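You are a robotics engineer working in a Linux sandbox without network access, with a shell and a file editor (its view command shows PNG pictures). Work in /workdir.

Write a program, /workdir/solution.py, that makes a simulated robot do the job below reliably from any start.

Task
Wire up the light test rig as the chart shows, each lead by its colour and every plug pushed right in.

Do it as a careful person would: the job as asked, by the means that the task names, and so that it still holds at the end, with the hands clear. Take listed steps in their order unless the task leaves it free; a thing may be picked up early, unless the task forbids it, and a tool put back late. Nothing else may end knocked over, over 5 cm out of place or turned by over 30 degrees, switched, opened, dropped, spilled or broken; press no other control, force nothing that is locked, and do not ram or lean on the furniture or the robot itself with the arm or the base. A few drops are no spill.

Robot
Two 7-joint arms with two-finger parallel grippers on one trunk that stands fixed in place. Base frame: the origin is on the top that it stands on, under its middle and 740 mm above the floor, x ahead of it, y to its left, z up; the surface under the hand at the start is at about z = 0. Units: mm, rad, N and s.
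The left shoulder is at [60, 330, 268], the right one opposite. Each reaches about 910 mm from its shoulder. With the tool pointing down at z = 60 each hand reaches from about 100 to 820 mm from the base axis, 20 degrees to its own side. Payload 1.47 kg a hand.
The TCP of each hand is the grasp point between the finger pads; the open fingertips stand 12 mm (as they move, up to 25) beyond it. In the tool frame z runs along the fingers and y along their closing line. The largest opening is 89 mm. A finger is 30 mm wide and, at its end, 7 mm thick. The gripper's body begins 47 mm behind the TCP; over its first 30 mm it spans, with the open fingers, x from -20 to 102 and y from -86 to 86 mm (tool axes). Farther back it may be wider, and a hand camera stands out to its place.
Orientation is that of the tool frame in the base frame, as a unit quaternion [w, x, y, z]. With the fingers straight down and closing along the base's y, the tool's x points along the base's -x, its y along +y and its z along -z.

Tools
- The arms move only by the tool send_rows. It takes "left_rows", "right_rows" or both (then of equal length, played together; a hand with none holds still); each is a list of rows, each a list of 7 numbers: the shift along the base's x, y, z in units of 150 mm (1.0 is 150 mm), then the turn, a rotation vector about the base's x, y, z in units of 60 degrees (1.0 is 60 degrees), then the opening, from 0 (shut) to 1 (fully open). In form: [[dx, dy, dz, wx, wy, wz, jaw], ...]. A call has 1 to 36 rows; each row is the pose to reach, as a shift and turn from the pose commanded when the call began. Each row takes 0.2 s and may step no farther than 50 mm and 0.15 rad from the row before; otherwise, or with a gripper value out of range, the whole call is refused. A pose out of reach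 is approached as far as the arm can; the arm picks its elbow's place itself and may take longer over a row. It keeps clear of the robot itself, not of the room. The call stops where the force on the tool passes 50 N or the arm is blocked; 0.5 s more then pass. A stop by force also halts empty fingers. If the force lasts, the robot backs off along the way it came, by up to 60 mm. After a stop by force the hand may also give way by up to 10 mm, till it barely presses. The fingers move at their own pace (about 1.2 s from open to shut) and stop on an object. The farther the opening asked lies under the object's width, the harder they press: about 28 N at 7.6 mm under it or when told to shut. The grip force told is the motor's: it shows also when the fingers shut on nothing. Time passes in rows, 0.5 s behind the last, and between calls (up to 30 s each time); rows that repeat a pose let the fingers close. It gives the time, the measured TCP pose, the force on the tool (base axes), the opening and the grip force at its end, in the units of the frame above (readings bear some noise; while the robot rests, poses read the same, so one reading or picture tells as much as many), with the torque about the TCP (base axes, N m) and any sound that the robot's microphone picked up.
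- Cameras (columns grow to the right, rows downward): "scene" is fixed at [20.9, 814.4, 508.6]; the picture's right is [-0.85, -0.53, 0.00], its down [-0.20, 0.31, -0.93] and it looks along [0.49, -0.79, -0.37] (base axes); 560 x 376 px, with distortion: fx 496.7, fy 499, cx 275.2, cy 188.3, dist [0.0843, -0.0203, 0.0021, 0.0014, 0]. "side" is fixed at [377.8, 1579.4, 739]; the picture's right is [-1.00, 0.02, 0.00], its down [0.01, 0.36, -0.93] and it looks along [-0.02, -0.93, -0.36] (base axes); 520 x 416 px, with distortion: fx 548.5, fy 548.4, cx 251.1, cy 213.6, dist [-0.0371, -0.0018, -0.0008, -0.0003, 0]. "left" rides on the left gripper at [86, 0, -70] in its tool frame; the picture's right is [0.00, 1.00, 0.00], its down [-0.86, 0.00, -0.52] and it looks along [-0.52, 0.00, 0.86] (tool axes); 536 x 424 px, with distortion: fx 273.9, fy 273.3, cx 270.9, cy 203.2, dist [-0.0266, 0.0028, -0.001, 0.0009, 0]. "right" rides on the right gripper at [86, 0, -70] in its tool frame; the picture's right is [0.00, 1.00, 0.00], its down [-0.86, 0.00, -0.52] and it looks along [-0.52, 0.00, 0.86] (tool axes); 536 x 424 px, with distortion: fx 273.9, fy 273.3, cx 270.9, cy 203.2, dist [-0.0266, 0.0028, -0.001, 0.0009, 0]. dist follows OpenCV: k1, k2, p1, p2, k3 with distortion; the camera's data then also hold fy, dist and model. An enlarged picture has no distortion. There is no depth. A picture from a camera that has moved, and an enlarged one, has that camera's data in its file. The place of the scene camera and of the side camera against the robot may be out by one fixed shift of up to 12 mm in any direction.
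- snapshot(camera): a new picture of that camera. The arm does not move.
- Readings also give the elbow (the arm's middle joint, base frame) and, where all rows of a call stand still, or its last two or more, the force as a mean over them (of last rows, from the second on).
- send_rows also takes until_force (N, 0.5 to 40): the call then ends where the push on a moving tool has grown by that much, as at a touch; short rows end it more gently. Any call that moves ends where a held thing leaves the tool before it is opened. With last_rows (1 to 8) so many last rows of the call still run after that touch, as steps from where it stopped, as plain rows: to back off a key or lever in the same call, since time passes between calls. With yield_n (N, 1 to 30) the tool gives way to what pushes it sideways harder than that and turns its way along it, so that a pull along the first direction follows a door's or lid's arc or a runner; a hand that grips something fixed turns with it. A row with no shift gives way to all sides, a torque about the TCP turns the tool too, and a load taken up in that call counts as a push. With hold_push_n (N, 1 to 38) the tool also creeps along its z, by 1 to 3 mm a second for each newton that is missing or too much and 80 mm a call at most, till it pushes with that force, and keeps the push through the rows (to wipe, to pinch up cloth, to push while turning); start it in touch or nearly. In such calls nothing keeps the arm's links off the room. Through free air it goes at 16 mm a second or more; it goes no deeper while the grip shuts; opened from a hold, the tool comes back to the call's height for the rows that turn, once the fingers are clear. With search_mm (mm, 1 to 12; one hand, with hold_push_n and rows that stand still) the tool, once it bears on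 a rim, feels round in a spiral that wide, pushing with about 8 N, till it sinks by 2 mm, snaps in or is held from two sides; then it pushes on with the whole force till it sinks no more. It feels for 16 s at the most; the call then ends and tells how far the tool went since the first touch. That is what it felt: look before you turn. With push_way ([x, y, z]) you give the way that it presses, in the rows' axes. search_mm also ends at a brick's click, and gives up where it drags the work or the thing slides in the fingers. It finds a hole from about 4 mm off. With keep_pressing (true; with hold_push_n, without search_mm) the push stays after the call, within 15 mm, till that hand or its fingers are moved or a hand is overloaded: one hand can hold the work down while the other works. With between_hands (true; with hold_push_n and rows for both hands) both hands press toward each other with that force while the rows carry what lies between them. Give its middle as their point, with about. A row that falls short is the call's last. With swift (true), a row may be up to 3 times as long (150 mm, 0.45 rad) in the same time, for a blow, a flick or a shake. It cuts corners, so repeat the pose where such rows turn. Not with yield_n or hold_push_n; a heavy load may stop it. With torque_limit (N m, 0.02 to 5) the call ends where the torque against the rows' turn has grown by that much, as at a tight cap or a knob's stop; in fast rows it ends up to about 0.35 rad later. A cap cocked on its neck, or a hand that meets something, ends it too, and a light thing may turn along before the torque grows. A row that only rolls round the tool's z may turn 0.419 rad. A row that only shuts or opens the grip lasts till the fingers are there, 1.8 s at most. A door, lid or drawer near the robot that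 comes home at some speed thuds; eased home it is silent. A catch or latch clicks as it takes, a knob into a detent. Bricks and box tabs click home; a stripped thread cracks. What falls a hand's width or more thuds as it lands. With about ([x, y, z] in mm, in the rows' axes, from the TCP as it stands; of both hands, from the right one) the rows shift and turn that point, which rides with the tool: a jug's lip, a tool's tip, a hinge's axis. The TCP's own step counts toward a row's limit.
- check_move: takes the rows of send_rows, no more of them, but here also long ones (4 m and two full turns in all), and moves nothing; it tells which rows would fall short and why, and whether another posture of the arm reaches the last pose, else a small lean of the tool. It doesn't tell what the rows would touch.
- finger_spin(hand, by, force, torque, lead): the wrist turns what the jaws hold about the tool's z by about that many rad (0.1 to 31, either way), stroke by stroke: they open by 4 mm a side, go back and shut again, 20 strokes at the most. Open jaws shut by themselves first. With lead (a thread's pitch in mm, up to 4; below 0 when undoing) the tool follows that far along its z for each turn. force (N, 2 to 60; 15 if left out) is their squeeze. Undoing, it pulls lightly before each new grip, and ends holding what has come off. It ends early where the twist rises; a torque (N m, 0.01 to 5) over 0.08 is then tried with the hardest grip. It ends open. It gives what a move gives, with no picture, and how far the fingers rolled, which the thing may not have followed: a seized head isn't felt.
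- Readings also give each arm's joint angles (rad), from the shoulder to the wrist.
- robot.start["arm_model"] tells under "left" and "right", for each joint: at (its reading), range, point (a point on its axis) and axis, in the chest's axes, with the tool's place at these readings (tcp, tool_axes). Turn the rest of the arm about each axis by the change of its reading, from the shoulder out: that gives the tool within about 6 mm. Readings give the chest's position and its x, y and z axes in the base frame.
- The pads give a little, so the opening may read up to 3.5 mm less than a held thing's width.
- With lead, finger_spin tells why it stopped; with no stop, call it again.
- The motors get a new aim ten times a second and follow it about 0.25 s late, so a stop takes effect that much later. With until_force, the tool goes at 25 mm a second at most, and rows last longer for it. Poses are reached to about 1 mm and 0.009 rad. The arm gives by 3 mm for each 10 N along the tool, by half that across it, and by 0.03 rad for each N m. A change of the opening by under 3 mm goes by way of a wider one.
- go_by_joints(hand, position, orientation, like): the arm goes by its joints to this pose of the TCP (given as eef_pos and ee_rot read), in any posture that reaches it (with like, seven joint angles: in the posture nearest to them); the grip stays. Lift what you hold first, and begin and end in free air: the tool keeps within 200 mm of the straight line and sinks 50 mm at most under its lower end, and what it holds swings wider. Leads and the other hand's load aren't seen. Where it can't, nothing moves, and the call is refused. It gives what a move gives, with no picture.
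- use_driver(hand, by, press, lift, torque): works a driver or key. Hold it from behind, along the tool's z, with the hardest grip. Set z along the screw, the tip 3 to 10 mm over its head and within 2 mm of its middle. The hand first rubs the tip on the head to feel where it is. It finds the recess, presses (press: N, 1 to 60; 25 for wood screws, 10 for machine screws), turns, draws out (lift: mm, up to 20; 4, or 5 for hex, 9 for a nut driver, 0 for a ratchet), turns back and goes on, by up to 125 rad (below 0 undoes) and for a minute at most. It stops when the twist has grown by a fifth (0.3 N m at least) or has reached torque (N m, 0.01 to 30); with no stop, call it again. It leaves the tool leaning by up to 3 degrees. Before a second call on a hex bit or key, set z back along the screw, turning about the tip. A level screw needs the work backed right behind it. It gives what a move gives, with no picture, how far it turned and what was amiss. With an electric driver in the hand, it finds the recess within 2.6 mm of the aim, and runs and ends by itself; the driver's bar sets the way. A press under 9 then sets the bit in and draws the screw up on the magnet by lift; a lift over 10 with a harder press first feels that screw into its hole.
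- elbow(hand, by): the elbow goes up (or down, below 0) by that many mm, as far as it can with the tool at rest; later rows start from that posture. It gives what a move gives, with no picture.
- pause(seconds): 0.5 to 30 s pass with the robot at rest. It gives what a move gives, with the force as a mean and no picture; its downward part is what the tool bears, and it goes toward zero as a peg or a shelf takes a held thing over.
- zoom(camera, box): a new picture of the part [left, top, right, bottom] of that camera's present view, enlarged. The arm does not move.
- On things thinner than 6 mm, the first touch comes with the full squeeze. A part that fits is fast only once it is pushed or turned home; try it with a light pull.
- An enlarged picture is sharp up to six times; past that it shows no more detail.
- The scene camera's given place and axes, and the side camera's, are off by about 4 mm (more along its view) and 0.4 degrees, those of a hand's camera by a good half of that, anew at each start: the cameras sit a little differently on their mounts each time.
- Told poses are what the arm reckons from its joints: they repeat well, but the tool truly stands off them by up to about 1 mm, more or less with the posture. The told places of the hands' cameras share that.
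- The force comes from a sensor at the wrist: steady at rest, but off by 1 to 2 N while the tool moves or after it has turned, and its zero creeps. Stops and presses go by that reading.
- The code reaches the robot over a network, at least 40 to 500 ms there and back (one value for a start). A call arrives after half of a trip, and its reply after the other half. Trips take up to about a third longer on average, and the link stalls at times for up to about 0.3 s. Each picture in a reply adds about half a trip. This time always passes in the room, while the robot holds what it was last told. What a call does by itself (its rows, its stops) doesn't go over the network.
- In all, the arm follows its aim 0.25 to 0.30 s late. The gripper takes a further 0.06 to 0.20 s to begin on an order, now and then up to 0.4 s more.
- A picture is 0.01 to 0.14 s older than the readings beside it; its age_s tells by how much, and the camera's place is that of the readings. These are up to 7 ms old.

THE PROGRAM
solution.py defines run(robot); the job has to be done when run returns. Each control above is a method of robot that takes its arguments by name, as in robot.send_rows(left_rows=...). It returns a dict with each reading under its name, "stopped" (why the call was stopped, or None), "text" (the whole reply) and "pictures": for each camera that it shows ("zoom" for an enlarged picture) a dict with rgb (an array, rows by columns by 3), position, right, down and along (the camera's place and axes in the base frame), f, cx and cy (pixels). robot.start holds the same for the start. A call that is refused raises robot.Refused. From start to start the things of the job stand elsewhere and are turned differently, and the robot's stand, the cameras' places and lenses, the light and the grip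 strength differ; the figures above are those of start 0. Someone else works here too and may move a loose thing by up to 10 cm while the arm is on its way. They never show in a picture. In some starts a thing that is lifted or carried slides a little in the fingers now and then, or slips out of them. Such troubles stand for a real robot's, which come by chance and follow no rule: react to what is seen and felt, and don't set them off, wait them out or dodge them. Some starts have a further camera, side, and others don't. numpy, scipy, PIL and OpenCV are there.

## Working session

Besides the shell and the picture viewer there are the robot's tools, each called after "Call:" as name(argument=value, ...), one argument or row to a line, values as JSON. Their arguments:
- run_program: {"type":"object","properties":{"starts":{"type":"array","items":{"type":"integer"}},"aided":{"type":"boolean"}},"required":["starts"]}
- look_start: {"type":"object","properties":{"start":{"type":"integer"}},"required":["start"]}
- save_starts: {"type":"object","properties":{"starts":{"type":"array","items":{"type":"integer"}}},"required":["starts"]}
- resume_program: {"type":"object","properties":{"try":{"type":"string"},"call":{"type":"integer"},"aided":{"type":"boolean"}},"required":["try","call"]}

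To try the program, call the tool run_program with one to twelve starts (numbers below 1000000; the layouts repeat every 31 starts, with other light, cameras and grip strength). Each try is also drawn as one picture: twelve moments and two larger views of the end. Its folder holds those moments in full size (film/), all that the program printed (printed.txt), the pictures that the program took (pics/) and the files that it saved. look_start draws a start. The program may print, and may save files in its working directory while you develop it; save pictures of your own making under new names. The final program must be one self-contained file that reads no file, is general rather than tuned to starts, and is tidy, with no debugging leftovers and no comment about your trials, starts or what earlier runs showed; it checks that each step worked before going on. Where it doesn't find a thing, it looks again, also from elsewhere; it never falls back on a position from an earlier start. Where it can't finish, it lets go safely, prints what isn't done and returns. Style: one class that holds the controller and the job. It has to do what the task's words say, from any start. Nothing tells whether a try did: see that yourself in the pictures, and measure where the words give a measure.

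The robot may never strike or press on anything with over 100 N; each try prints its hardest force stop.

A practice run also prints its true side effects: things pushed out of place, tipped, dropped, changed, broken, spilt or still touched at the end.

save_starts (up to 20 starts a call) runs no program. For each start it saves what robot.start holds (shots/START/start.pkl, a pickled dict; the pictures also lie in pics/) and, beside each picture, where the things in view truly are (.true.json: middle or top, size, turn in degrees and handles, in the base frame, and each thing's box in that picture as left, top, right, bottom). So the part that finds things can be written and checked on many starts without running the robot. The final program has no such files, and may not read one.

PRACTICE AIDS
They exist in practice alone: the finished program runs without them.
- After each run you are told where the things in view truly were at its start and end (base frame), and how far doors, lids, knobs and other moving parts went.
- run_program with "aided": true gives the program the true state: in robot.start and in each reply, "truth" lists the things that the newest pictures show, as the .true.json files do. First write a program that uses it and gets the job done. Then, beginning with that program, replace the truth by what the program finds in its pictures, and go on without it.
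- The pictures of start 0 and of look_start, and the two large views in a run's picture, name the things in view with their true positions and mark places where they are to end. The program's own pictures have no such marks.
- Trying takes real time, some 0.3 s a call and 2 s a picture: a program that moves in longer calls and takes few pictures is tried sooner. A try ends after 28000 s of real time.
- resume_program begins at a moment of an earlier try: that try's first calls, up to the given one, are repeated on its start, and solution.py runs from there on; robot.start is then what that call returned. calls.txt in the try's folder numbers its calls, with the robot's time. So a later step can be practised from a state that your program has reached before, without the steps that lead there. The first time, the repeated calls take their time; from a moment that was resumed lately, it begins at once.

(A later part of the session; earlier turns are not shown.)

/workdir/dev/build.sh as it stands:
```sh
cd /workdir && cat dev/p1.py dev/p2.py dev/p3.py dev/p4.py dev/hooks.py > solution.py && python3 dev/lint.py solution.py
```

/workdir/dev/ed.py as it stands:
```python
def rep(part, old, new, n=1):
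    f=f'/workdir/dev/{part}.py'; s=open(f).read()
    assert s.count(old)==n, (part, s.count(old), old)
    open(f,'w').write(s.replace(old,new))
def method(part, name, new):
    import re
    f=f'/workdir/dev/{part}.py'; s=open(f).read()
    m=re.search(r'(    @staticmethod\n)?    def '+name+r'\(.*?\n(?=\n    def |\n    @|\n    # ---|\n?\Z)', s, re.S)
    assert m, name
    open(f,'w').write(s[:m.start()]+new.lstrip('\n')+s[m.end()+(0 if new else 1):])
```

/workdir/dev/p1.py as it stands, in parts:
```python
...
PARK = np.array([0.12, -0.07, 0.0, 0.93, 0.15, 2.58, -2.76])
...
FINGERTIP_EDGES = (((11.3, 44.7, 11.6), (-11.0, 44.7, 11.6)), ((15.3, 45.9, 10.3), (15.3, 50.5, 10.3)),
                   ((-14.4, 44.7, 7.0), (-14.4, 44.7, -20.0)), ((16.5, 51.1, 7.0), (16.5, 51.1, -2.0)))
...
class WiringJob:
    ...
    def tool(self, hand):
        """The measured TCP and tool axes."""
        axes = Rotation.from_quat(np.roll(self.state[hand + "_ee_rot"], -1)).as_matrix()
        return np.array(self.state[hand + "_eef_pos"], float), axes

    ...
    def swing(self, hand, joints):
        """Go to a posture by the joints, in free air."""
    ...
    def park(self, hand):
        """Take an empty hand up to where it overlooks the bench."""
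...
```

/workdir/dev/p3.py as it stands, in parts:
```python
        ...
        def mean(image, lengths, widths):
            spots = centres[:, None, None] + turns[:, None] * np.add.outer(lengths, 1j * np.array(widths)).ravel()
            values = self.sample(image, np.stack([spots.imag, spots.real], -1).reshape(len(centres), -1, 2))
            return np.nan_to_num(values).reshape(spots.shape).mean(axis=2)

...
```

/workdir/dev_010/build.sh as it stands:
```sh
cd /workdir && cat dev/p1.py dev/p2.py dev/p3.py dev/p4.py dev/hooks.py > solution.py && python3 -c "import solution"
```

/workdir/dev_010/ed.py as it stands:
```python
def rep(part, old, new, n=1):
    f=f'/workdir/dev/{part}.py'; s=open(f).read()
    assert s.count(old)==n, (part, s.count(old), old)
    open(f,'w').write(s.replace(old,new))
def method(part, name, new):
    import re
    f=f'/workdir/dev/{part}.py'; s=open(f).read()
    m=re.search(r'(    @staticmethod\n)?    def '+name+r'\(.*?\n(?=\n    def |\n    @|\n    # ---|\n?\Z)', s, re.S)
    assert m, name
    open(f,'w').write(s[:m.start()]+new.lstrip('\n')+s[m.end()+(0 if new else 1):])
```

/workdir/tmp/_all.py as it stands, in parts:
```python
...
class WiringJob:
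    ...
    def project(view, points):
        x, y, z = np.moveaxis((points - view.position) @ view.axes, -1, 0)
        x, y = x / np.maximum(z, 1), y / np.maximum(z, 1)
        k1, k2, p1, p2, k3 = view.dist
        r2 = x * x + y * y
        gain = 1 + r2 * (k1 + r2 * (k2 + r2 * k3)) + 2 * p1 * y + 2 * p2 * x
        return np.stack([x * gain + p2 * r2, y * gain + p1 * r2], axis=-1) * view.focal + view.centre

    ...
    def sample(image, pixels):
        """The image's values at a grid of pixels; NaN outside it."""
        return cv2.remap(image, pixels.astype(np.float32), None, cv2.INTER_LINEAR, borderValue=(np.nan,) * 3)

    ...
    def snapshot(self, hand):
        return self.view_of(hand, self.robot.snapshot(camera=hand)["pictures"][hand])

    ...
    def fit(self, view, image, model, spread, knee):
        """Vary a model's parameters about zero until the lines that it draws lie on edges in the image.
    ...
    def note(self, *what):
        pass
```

View /workdir/tmp/m1.png

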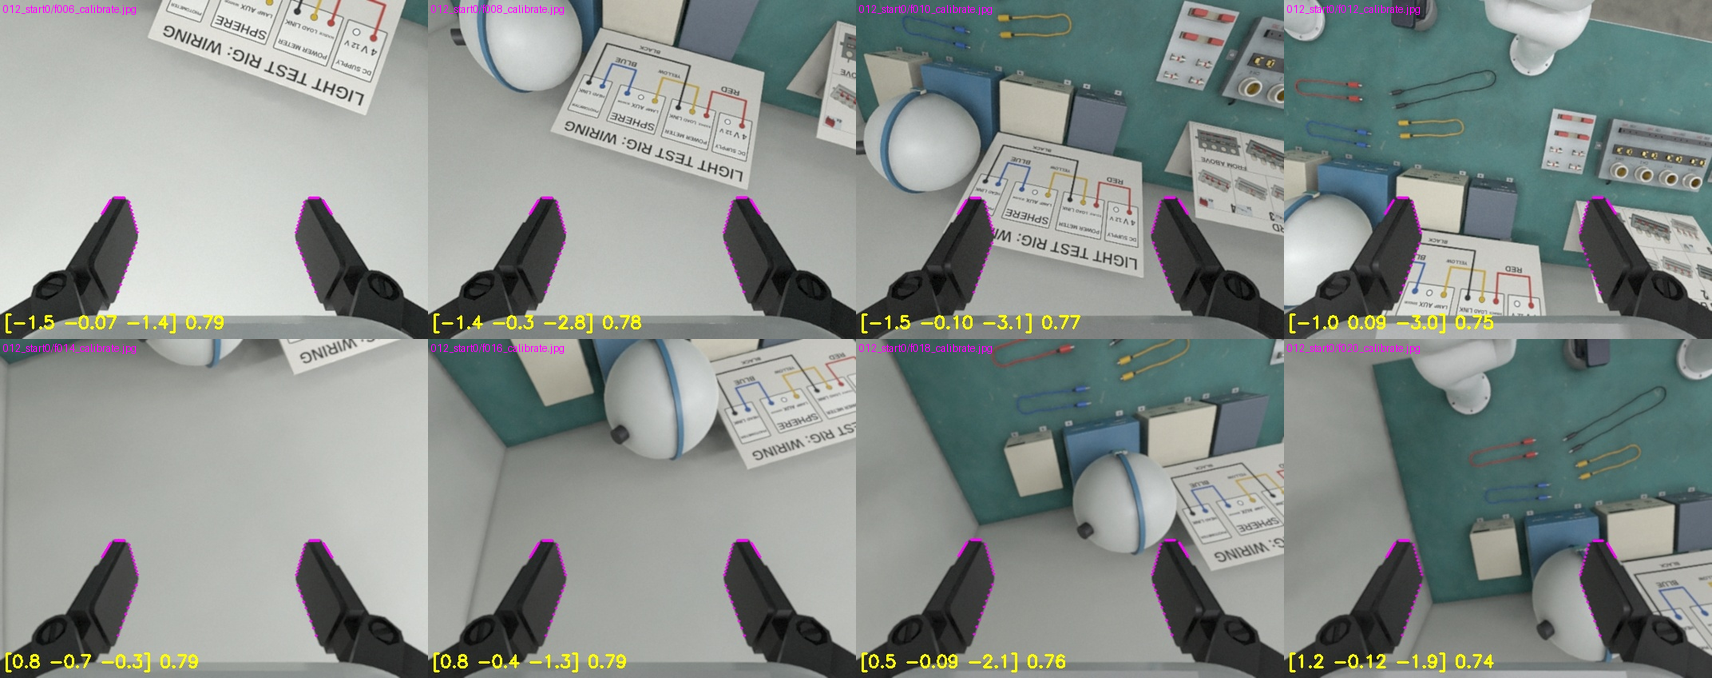

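```bash
cd /workdir && python3 - <<'EOF'
exec(open('/workdir/dev/ed.py').read())
method('p2','calibrate','''
    def calibrate(self, hand):
        """Find how far the camera sits from its told place, from where it shows the open fingertips."""
        lines = [np.linspace(begin, end, 9) * [1, side, 1] for side in (1, -1) for begin, end in FINGERTIP_EDGES]
        shifts, self.lens_shift[hand] = [], np.zeros(3)
        for nod in (0.7, 0.35, 1.0, 0.0):
            self.swing(hand, PARK - [0, 0, 0, 0, 0, nod, 0])
            camera, (tcp, axes) = self.snapshot(hand), self.tool(hand)
            camera.position, camera.axes = (camera.position - tcp) @ axes, axes.T @ camera.axes
            brightness = camera.image.max(axis=2)
            pads = self.sample(brightness, self.project(camera, np.array([[[0, 45, -8], [0, -45, -8]]]))).max()
            shift, found = self.fit(camera, np.clip(brightness - pads, 0, 0.9),
                                    lambda shift: [line - shift for line in lines], [2.5, 2.5, 2.5], 0.05)
            self.note("lens", hand, nod, shift, found)
            shifts += [shift] if found > 0.55 else []
            if len(shifts) == 2:
                break
        self.lens_shift[hand] = np.mean(shifts or [np.zeros(3)], axis=0)
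        camera.position += self.lens_shift[hand]
        self.cameras[hand] = camera
        self.park(hand)
''')
EOF
sh dev/build.sh; cat > dev/sum.py <<'EOF'
import sys,re,glob
run=sys.argv[1]; only=sys.argv[2:]
for d in sorted(glob.glob(f'/workdir/runs/{run}_start*'),key=lambda d:int(d.split('start')[1])):
    if only and d.split('start')[1] not in only: continue
    L=open(d+'/log.txt').read().split('\n'); out=f'== {d.split("/")[-1]}'; n=''; t=''
    for l in L:
        if l.startswith('#'):
            n=l.split()[0]; m=re.search(r't=([\d.]+) \((\d+)',l); t=m.group(0) if m else t
            for k in re.findall(r"heard: ([^'\"]*)",l):
                if k!='snap': out+=f' <{k}{n}>'
            if 'hardest' in l or 'blocked' in l or 'left the' in l or 'passed' in l: out+=' !!'+n+l[l.index(' q')+2:][-170:]
        w=l.strip()[2:].split(' ',1)
        if not l.startswith('   *'): continue
        if w[0] in('plan','clear'): out+=f'\n{n} {w[0]} '+re.sub(r'\.\d+','',w[1])
        elif w[0]=='hold': out+=' H'+w[1].split('] ',1)[1]
        elif w[0]=='socket': out+=' S'+w[1].split()[-1]
        elif w[0]=='pushed': out+=' P'+w[1][0]+w[1].split()[1][:-1]+'('+' '.join(w[1].split()[3:5])+')'
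        elif w[0]=='gap': out+=' G'+w[1].split()[0]+':'+w[1].split()[4]+'/'+w[1].split()[-1][2:]
        elif w[0] in('SETBACK','idle','TIME','stuck'): out+=f' {n} '+' '.join(w)
    print(out,'\n',t)
EOF
```

```text
(no output)
```

Call:
run_program(
  starts=[0,1,5,8,12,14],
  aided=true,
)

```text
start 0: the program ran to its end; ended at 585 s after 321 calls; force stops 0; side effects: none; picture: runs/013_start0/film.png
truly, at the start (base frame, mm): red lead middle [250.0, -282.0, 3.0]; red plug middle [225.0, -178.0, 7.0], turned 2.0 degrees; red plug middle [265.0, -176.0, 7.0], turned 3.0 degrees; yellow lead middle [316.0, 85.0, 3.0]; yellow plug middle [315.0, -22.0, 7.0], turned 10.0 degrees; yellow plug middle [354.0, -15.0, 7.0], turned -160.0 degrees; blue lead middle [378.0, -256.0, 3.0]; blue plug middle [363.0, -148.0, 7.0], turned 179.0 degrees; blue plug middle [403.0, -150.0, 7.0], turned -3.0 degrees; black lead middle [188.0, 113.0, 2.0]; black plug middle [229.0, -51.0, 7.0], turned 21.0 degrees; black plug middle [266.0, -36.0, 7.0], turned 21.0 degrees
truly, at the end (base frame, mm): red lead middle [346.0, 229.0, 23.0]; red plug middle [440.0, 310.0, 42.0], turned -171.0 degrees; red plug middle [440.0, 160.0, 43.0], turned -100.0 degrees; yellow lead middle [345.0, 22.0, 31.0]; yellow plug middle [440.0, 100.0, 43.0], turned -99.0 degrees; yellow plug middle [441.0, -60.0, 42.0], turned -91.0 degrees; blue lead middle [349.0, -236.0, 24.0]; blue plug middle [443.0, -290.0, 42.0], turned -102.0 degrees; blue plug middle [443.0, -180.0, 42.0], turned -99.0 degrees; black lead middle [316.0, -155.0, 17.0]; black plug middle [443.0, -350.0, 42.0], turned 89.0 degrees; black plug middle [443.0, 40.0, 42.0], turned 87.0 degrees
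Trying again: the arm fell short.
Trying again: the arm fell short.
Trying again: the arm fell short.
Trying again: the arm fell short.

start 1: the program ran to its end; ended at 476 s after 286 calls; force stops 0; side effects: none; picture: runs/013_start1/film.png
truly, at the start (base frame, mm): red lead middle [191.0, -207.0, 3.0]; red plug middle [210.0, -102.0, 7.0], turned -22.0 degrees; red plug middle [248.0, -116.0, 7.0], turned -21.0 degrees; yellow lead middle [413.0, 216.0, 3.0]; yellow plug middle [359.0, 126.0, 7.0], turned -25.0 degrees; yellow plug middle [395.0, 109.0, 7.0], turned -24.0 degrees; blue lead middle [301.0, -199.0, 3.0]; blue plug middle [345.0, -99.0, 7.0], turned 147.0 degrees; blue plug middle [378.0, -122.0, 7.0], turned -35.0 degrees; black lead middle [275.0, 208.0, 2.0]; black plug middle [306.0, 42.0, 7.0], turned 17.0 degrees; black plug middle [344.0, 54.0, 7.0], turned 17.0 degrees; cartridge fuse middle [373.0, 454.0, 19.0], turned -90.0 degrees; cartridge fuse middle [328.0, 454.0, 19.0], turned -90.0 degrees; red link plug middle [275.0, 458.0, 26.0], turned -90.0 degrees; red link plug middle [225.0, 458.0, 26.0], turned -90.0 degrees
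truly, at the end (base frame, mm): red lead middle [270.0, 264.0, 14.0]; red plug middle [441.0, 310.0, 42.0], turned -90.0 degrees; red plug middle [191.0, 126.0, 7.0], turned 5.0 degrees; yellow lead middle [354.0, 15.0, 20.0]; yellow plug middle [441.0, -60.0, 43.0], turned -89.0 degrees; yellow plug middle [440.0, 100.0, 43.0], turned 76.0 degrees; blue lead middle [341.0, -239.0, 22.0]; blue plug middle [443.0, -180.0, 42.0], turned -91.0 degrees; blue plug middle [443.0, -290.0, 42.0], turned -94.0 degrees; black lead middle [394.0, -124.0, 22.0]; black plug middle [443.0, 40.0, 43.0], turned -85.0 degrees; black plug middle [443.0, -350.0, 42.0], turned 86.0 degrees
Trying again: no room for the fingers beside the yellow plug.

start 5: the program crashed; ended at 360 s after 213 calls; force stops 0; side effects: none; picture: runs/013_start5/film.png
truly, at the start (base frame, mm): red lead middle [193.0, -145.0, 3.0]; red plug middle [137.0, -53.0, 7.0], turned 20.0 degrees; red plug middle [175.0, -39.0, 7.0], turned 21.0 degrees; yellow lead middle [282.0, 194.0, 3.0]; yellow plug middle [263.0, 89.0, 7.0], turned 0.0 degrees; yellow plug middle [303.0, 89.0, 7.0], turned -170.0 degrees; blue lead middle [307.0, -106.0, 3.0]; blue plug middle [255.0, -14.0, 7.0], turned -153.0 degrees; blue plug middle [291.0, 4.0, 7.0], turned 27.0 degrees; black lead middle [211.0, 283.0, 2.0]; black plug middle [124.0, 139.0, 7.0], turned -25.0 degrees; black plug middle [160.0, 123.0, 7.0], turned -25.0 degrees
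truly, at the end (base frame, mm): red lead middle [243.0, 286.0, 25.0]; red plug middle [340.0, 360.0, 43.0], turned 158.0 degrees; red plug middle [340.0, 210.0, 43.0], turned 101.0 degrees; yellow lead middle [257.0, 70.0, 29.0]; yellow plug middle [340.0, 150.0, 43.0], turned -40.0 degrees; yellow plug middle [340.0, -10.0, 43.0], turned 81.0 degrees; blue lead middle [250.0, -190.0, 22.0]; blue plug middle [343.0, -240.0, 42.0], turned -88.0 degrees; blue plug middle [343.0, -130.0, 42.0], turned 92.0 degrees; black lead middle [216.0, -105.0, 18.0]; black plug middle [343.0, -300.0, 42.0], turned 86.0 degrees; black plug middle [343.0, 90.0, 42.0], turned 59.0 degrees
Trying again: no safe way for the right arm.
Trying again: no safe way for the right arm.
Trying again: no safe way for the right arm.
Trying again: no safe way for the right arm.
Trying again: no safe way for the right arm.
Trying again: no safe way for the right arm.
Trying again: no safe way for the right arm.
Trying again: no safe way for the right arm.
Trying again: no safe way for the right arm.
Trying again: no safe way for the right arm.
Trying again: no safe way for the right arm.
Trying again: no safe way for the right arm.
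Trying again: no safe way for the right arm.
Trying again: no safe way for the right arm.
Trying again: no safe way for the right arm.
Trying again: no safe way for the right arm.
Trying again: no safe way for the right arm.
Trying again: no safe way for the right arm.
Trying again: no safe way for the right arm.
Trying again: no safe way for the right arm.
Trying again: no safe way for the right arm.
Trying again: no safe way for the right arm.
Trying again: no safe way for the right arm.
Trying again: no safe way for the right arm.
Trying again: no safe way for the right arm.
Trying again: no safe way for the right arm.
Trying again: no safe way for the right arm.
Trying again: no safe way for the right arm.
Trying again: no safe way for the right arm.
Trying again: no safe way for the right arm.
Trying again: no safe way for the right arm.
Traceback (most recent call last):
  File "solution.py", line 1200, in run
    spy = Spy(robot); spy.job = DevJob(spy); spy.job.work()
                                             ~~~~~~~~~~~~^^
  File "solution.py", line 1133, in work
    self.let_go()
    ~~~~~~~~~~~^^
  File "solution.py", line 1095, in let_go
    self.park(hand)
    ~~~~~~~~~^^^^^^
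  File "solution.py", line 379, in park
    self.follow(hand, next((path for path in paths if path and self.can_swing(hand, path.joints, PARK)), None))
    ~~~~~~~~~~~^^^^^^^^^^^^^^^^^^^^^^^^^^^^^^^^^^^^^^^^^^^^^^^^^^^^^^^^^^^^^^^^^^^^^^^^^^^^^^^^^^^^^^^^^^^^^^^^
  File "solution.py", line 339, in follow
    raise self.Setback(f"no safe way for the {hand} arm")
<run_path>.WiringJob.Setback: no safe way for the right arm

start 8: the program ran to its end; ended at 427 s after 277 calls; force stops 0; side effects: none; picture: runs/013_start8/film.png
truly, at the start (base frame, mm): red lead middle [118.0, -173.0, 3.0]; red plug middle [85.0, -71.0, 7.0], turned 6.0 degrees; red plug middle [125.0, -66.0, 7.0], turned 7.0 degrees; yellow lead middle [349.0, 230.0, 3.0]; yellow plug middle [305.0, 133.0, 7.0], turned -14.0 degrees; yellow plug middle [344.0, 123.0, 7.0], turned 176.0 degrees; blue lead middle [289.0, -258.0, 3.0]; blue plug middle [268.0, -151.0, 7.0], turned -178.0 degrees; blue plug middle [308.0, -151.0, 7.0], turned 0.0 degrees; black lead middle [220.0, 159.0, 2.0]; black plug middle [187.0, 11.0, 7.0], turned -33.0 degrees; black plug middle [221.0, -10.0, 7.0], turned -33.0 degrees; cartridge fuse middle [323.0, 404.0, 19.0], turned -90.0 degrees; cartridge fuse middle [278.0, 404.0, 19.0], turned -90.0 degrees; red link plug middle [225.0, 408.0, 26.0], turned -90.0 degrees
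truly, at the end (base frame, mm): red lead middle [256.0, 170.0, 15.0]; red plug middle [390.0, 260.0, 43.0], turned -121.0 degrees; red plug middle [200.0, 4.0, 7.0], turned -17.0 degrees; yellow lead middle [295.0, -30.0, 25.0]; yellow plug middle [390.0, -110.0, 43.0], turned -13.0 degrees; yellow plug middle [390.0, 50.0, 43.0], turned 78.0 degrees; blue lead middle [290.0, -286.0, 23.0]; blue plug middle [393.0, -230.0, 42.0], turned -95.0 degrees; blue plug middle [393.0, -340.0, 42.0], turned -93.0 degrees; black lead middle [265.0, -214.0, 16.0]; black plug middle [393.0, -400.0, 42.0], turned 85.0 degrees; black plug middle [393.0, -10.0, 42.0], turned 84.0 degrees

start 12: the program ran to its end; ended at 867 s after 416 calls; force stops 0; side effects: none; picture: runs/013_start12/film.png
truly, at the start (base frame, mm): red lead middle [327.0, -111.0, 3.0]; red plug middle [302.0, -7.0, 7.0], turned 2.0 degrees; red plug middle [342.0, -5.0, 7.0], turned 3.0 degrees; yellow lead middle [341.0, 198.0, 3.0]; yellow plug middle [388.0, 102.0, 7.0], turned 37.0 degrees; yellow plug middle [420.0, 126.0, 7.0], turned -133.0 degrees; blue lead middle [421.0, -227.0, 3.0]; blue plug middle [400.0, -123.0, 7.0], turned -172.0 degrees; blue plug middle [440.0, -118.0, 7.0], turned 8.0 degrees; black lead middle [247.0, 273.0, 2.0]; black plug middle [182.0, 117.0, 7.0], turned -16.0 degrees; black plug middle [220.0, 106.0, 7.0], turned -16.0 degrees; cartridge fuse middle [373.0, 454.0, 19.0], turned -90.0 degrees; cartridge fuse middle [328.0, 454.0, 19.0], turned -90.0 degrees; red link plug middle [275.0, 458.0, 26.0], turned -90.0 degrees
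truly, at the end (base frame, mm): red lead middle [351.0, 220.0, 23.0]; red plug middle [441.0, 310.0, 42.0], turned 91.0 degrees; red plug middle [440.0, 160.0, 43.0], turned 96.0 degrees; yellow lead middle [369.0, 14.0, 34.0]; yellow plug middle [440.0, 99.0, 42.0], turned -94.0 degrees; yellow plug middle [440.0, -60.0, 43.0], turned 98.0 degrees; blue lead middle [356.0, -246.0, 28.0]; blue plug middle [442.0, -180.0, 42.0], turned 91.0 degrees; blue plug middle [443.0, -290.0, 42.0], turned -98.0 degrees; black lead middle [313.0, -160.0, 20.0]; black plug middle [443.0, -350.0, 42.0], turned 83.0 degrees; black plug middle [443.0, 40.0, 42.0], turned 80.0 degrees
Trying again: the fingers did not close on the red lead.
Trying again: the fingers did not close on the red lead.
Trying again: the fingers did not close on the red lead.
Trying again: the fingers did not close on the red lead.
Trying again: the fingers did not close on the red lead.
Trying again: the fingers did not close on the red lead.
Trying again: the fingers did not close on the red lead.
Trying again: the fingers did not close on the red lead.

start 14: the program ran to its end; ended at 441 s after 265 calls; force stops 0; side effects: none; picture: runs/013_start14/film.png
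truly, at the start (base frame, mm): red lead middle [126.0, -55.0, 3.0]; red plug middle [168.0, 44.0, 7.0], turned -35.0 degrees; red plug middle [201.0, 21.0, 7.0], turned -34.0 degrees; yellow lead middle [367.0, 236.0, 3.0]; yellow plug middle [360.0, 131.0, 7.0], turned 6.0 degrees; yellow plug middle [400.0, 133.0, 7.0], turned -179.0 degrees; blue lead middle [422.0, -135.0, 3.0]; blue plug middle [397.0, -37.0, 7.0], turned -159.0 degrees; blue plug middle [434.0, -23.0, 7.0], turned 21.0 degrees; black lead middle [340.0, 331.0, 3.0]; black plug middle [247.0, 188.0, 7.0], turned -27.0 degrees; black plug middle [283.0, 176.0, 7.0], turned 162.0 degrees; cartridge fuse middle [373.0, 554.0, 19.0], turned -90.0 degrees; cartridge fuse middle [328.0, 554.0, 19.0], turned -90.0 degrees; red link plug middle [275.0, 558.0, 26.0], turned -90.0 degrees; red link plug middle [225.0, 558.0, 26.0], turned -90.0 degrees
truly, at the end (base frame, mm): red lead middle [343.0, 335.0, 25.0]; red plug middle [440.0, 410.0, 42.0], turned 97.0 degrees; red plug middle [440.0, 260.0, 43.0], turned 101.0 degrees; yellow lead middle [357.0, 121.0, 28.0]; yellow plug middle [440.0, 200.0, 43.0], turned -79.0 degrees; yellow plug middle [440.0, 40.0, 43.0], turned 79.0 degrees; blue lead middle [351.0, -117.0, 33.0]; blue plug middle [443.0, -190.0, 42.0], turned 91.0 degrees; blue plug middle [443.0, -80.0, 42.0], turned 92.0 degrees; black lead middle [317.0, -55.0, 16.0]; black plug middle [443.0, -250.0, 42.0], turned 88.0 degrees; black plug middle [443.0, 140.0, 42.0], turned 82.0 degrees
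Trying again: no room for the fingers beside the red plug.
Trying again: stopped in row 8 (left hand): the held thing left the tool; the commanded pose is now the measured one.
```

```bash
cd /workdir && python3 dev/sum.py 013 1 8 && wc -l dev/*.py
```

```text
== 013_start1
#29 plan left red [208 -100 6] [206 -107 7 70 6 0] 1 20 S0.70 H[-0.5 -1.1 0.3 -0.15] 0.68 PT13.8(-0.06 -1.5) G1:0.12/72
#50 plan left blue [376 -123 6] [372 -128 7 55 6 0] 9 15 S0.69 H[-1.1 -0.4 -0.4 -0.06] 0.73 PT17.1(-1.6 -1.5) G9:-2.6/64
#71 plan left blue [342 -101 6] [338 -107 7 60 6 0] 8 16 S0.65 H[-0.9 0.12 0.2 0.02] 0.68 PT17.5(-1.2 -1.5) G8:0.3/63
#92 plan right black [339 57 6] [337 64 7 -75 6 0] 10 24 S0.70 H[0.6 0.4 -0.2 0.4] 0.69 PT18.2(-1.2 -2.2) G10:-2.4/65
#111 clear right red [280 55 6] [291 102 4 -97 0 0] 48 0
#127 plan right red [268 137 6] [263 142 7 -45 6 0] 3 14 S0.86 H[0.5 -0.2 -0.3 0.16] 0.71 PT13.0(1.2 -1.0) G3:0.17/75
#146 plan right black [290 35 6] [296 39 7 -150 6 0] 5 27 S0.73 H[-0.6 -0.06 -0.19 -1.2] 0.62 PT19.2(1.3 -2.3) G5:-2.5/67
#166 plan right yellow [356 128 6] [359 134 7 -115 6 0] 6 24 #169 SETBACK no room for the fingers beside the yellow plug
#175 plan right yellow [392 110 6] [395 117 9 -115 1 10] 4 45 S0.86 H[0.3 0.03 -0.02 -0.4] 0.72 PT13.2(-1.4 -2.0) G4:0.4/77
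#197 clear left yellow [341 118 6] [370 193 4 62 0 0] 80 0 <pop#204>
#211 plan right yellow [283 115 6] [276 116 7 -10 6 0] 6 15 S0.80 H[-0.17 -0.4 -0.4 0.2] 0.74 PT13.0(-2.1 -1.9) G6:-0.01/75 G1:2.9/67 G1:0.5/73 G3:1.2/57 G3:1.0/57 G3:1.0/57 G4:0.2/76 G5:-2.3/65 G6:0.3/75 G8:-2.6/62 G9:-2.5/64 G10:-2.7/66 
 t=475.7 (874
== 013_start8
#29 plan left blue [308 -154 6] [308 -161 7 90 6 0] 9 26 S0.52 H[0.3 0.3 -0.11 0.04] 0.74 PT15.3(-0.4 -0.3) G9:0.03/63
#49 plan left blue [265 -170 6] [263 -177 7 75 6 0] 8 18 S0.65 H[0.03 0.9 -0.7 0.09] 0.68 PT16.6(-0.5 -0.9) G8:0.3/64
#68 plan right black [186 10 6] [190 15 7 -125 6 0] 10 27 S0.62 H[0.3 -0.10 -0.06 0.08] 0.68 PT16.3(-0.3 -0.8) G10:-2.8/63
#87 plan left black [246 -15 6] [239 -13 7 -10 6 0] 5 12 S0.64 H[0.10 0.5 0.3 -0.3] 0.57 PT17.2(1.8 -1.6) G5:-2.6/63
#108 plan right yellow [305 130 6] [306 137 7 -105 6 0] 6 22 S0.73 H[0.9 0.7 -0.10 -0.3] 0.76 PT11.6(-0.4 -0.19) G6:0.4/73
#129 plan left yellow [346 91 6] [341 85 7 50 6 0] 4 15 S0.80 H[0.4 0.04 -0.5 -0.18] 0.70 PT11.9(-0.7 0.12) G4:0.04/75 #153 idle 1 G1:1.3/48 G1:1.2/48 G1:1.0/48 G1:1.3/48 G3:0.9/56 #198 idle 2
#205 clear left red [143 -77 6] [117 -133 4 77 0 0] 72 0
#222 plan left red [169 -108 6] [162 -108 7 5 6 0] 1 19 S0.70 H[1.2 -0.6 -0.13 2.1] 0.69 PT13.7(0.6 -1.3) G1:0.18/72 G1:0.19/72 G3:1.0/56 G4:0.04/75 G5:-2.8/64 G6:0.2/74 G8:-2.7/63 G9:-2.7/63 G10:0.09/63 
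 t=426.8 (710
   72 dev/base.py
   10 dev/ed.py
   36 dev/fake.py
   61 dev/hooks.py
   22 dev/lint.py
   30 dev/load.py
  381 dev/p1.py
  117 dev/p2.py
  246 dev/p3.py
  395 dev/p4.py
   20 dev/sum.py
 1390 total
```

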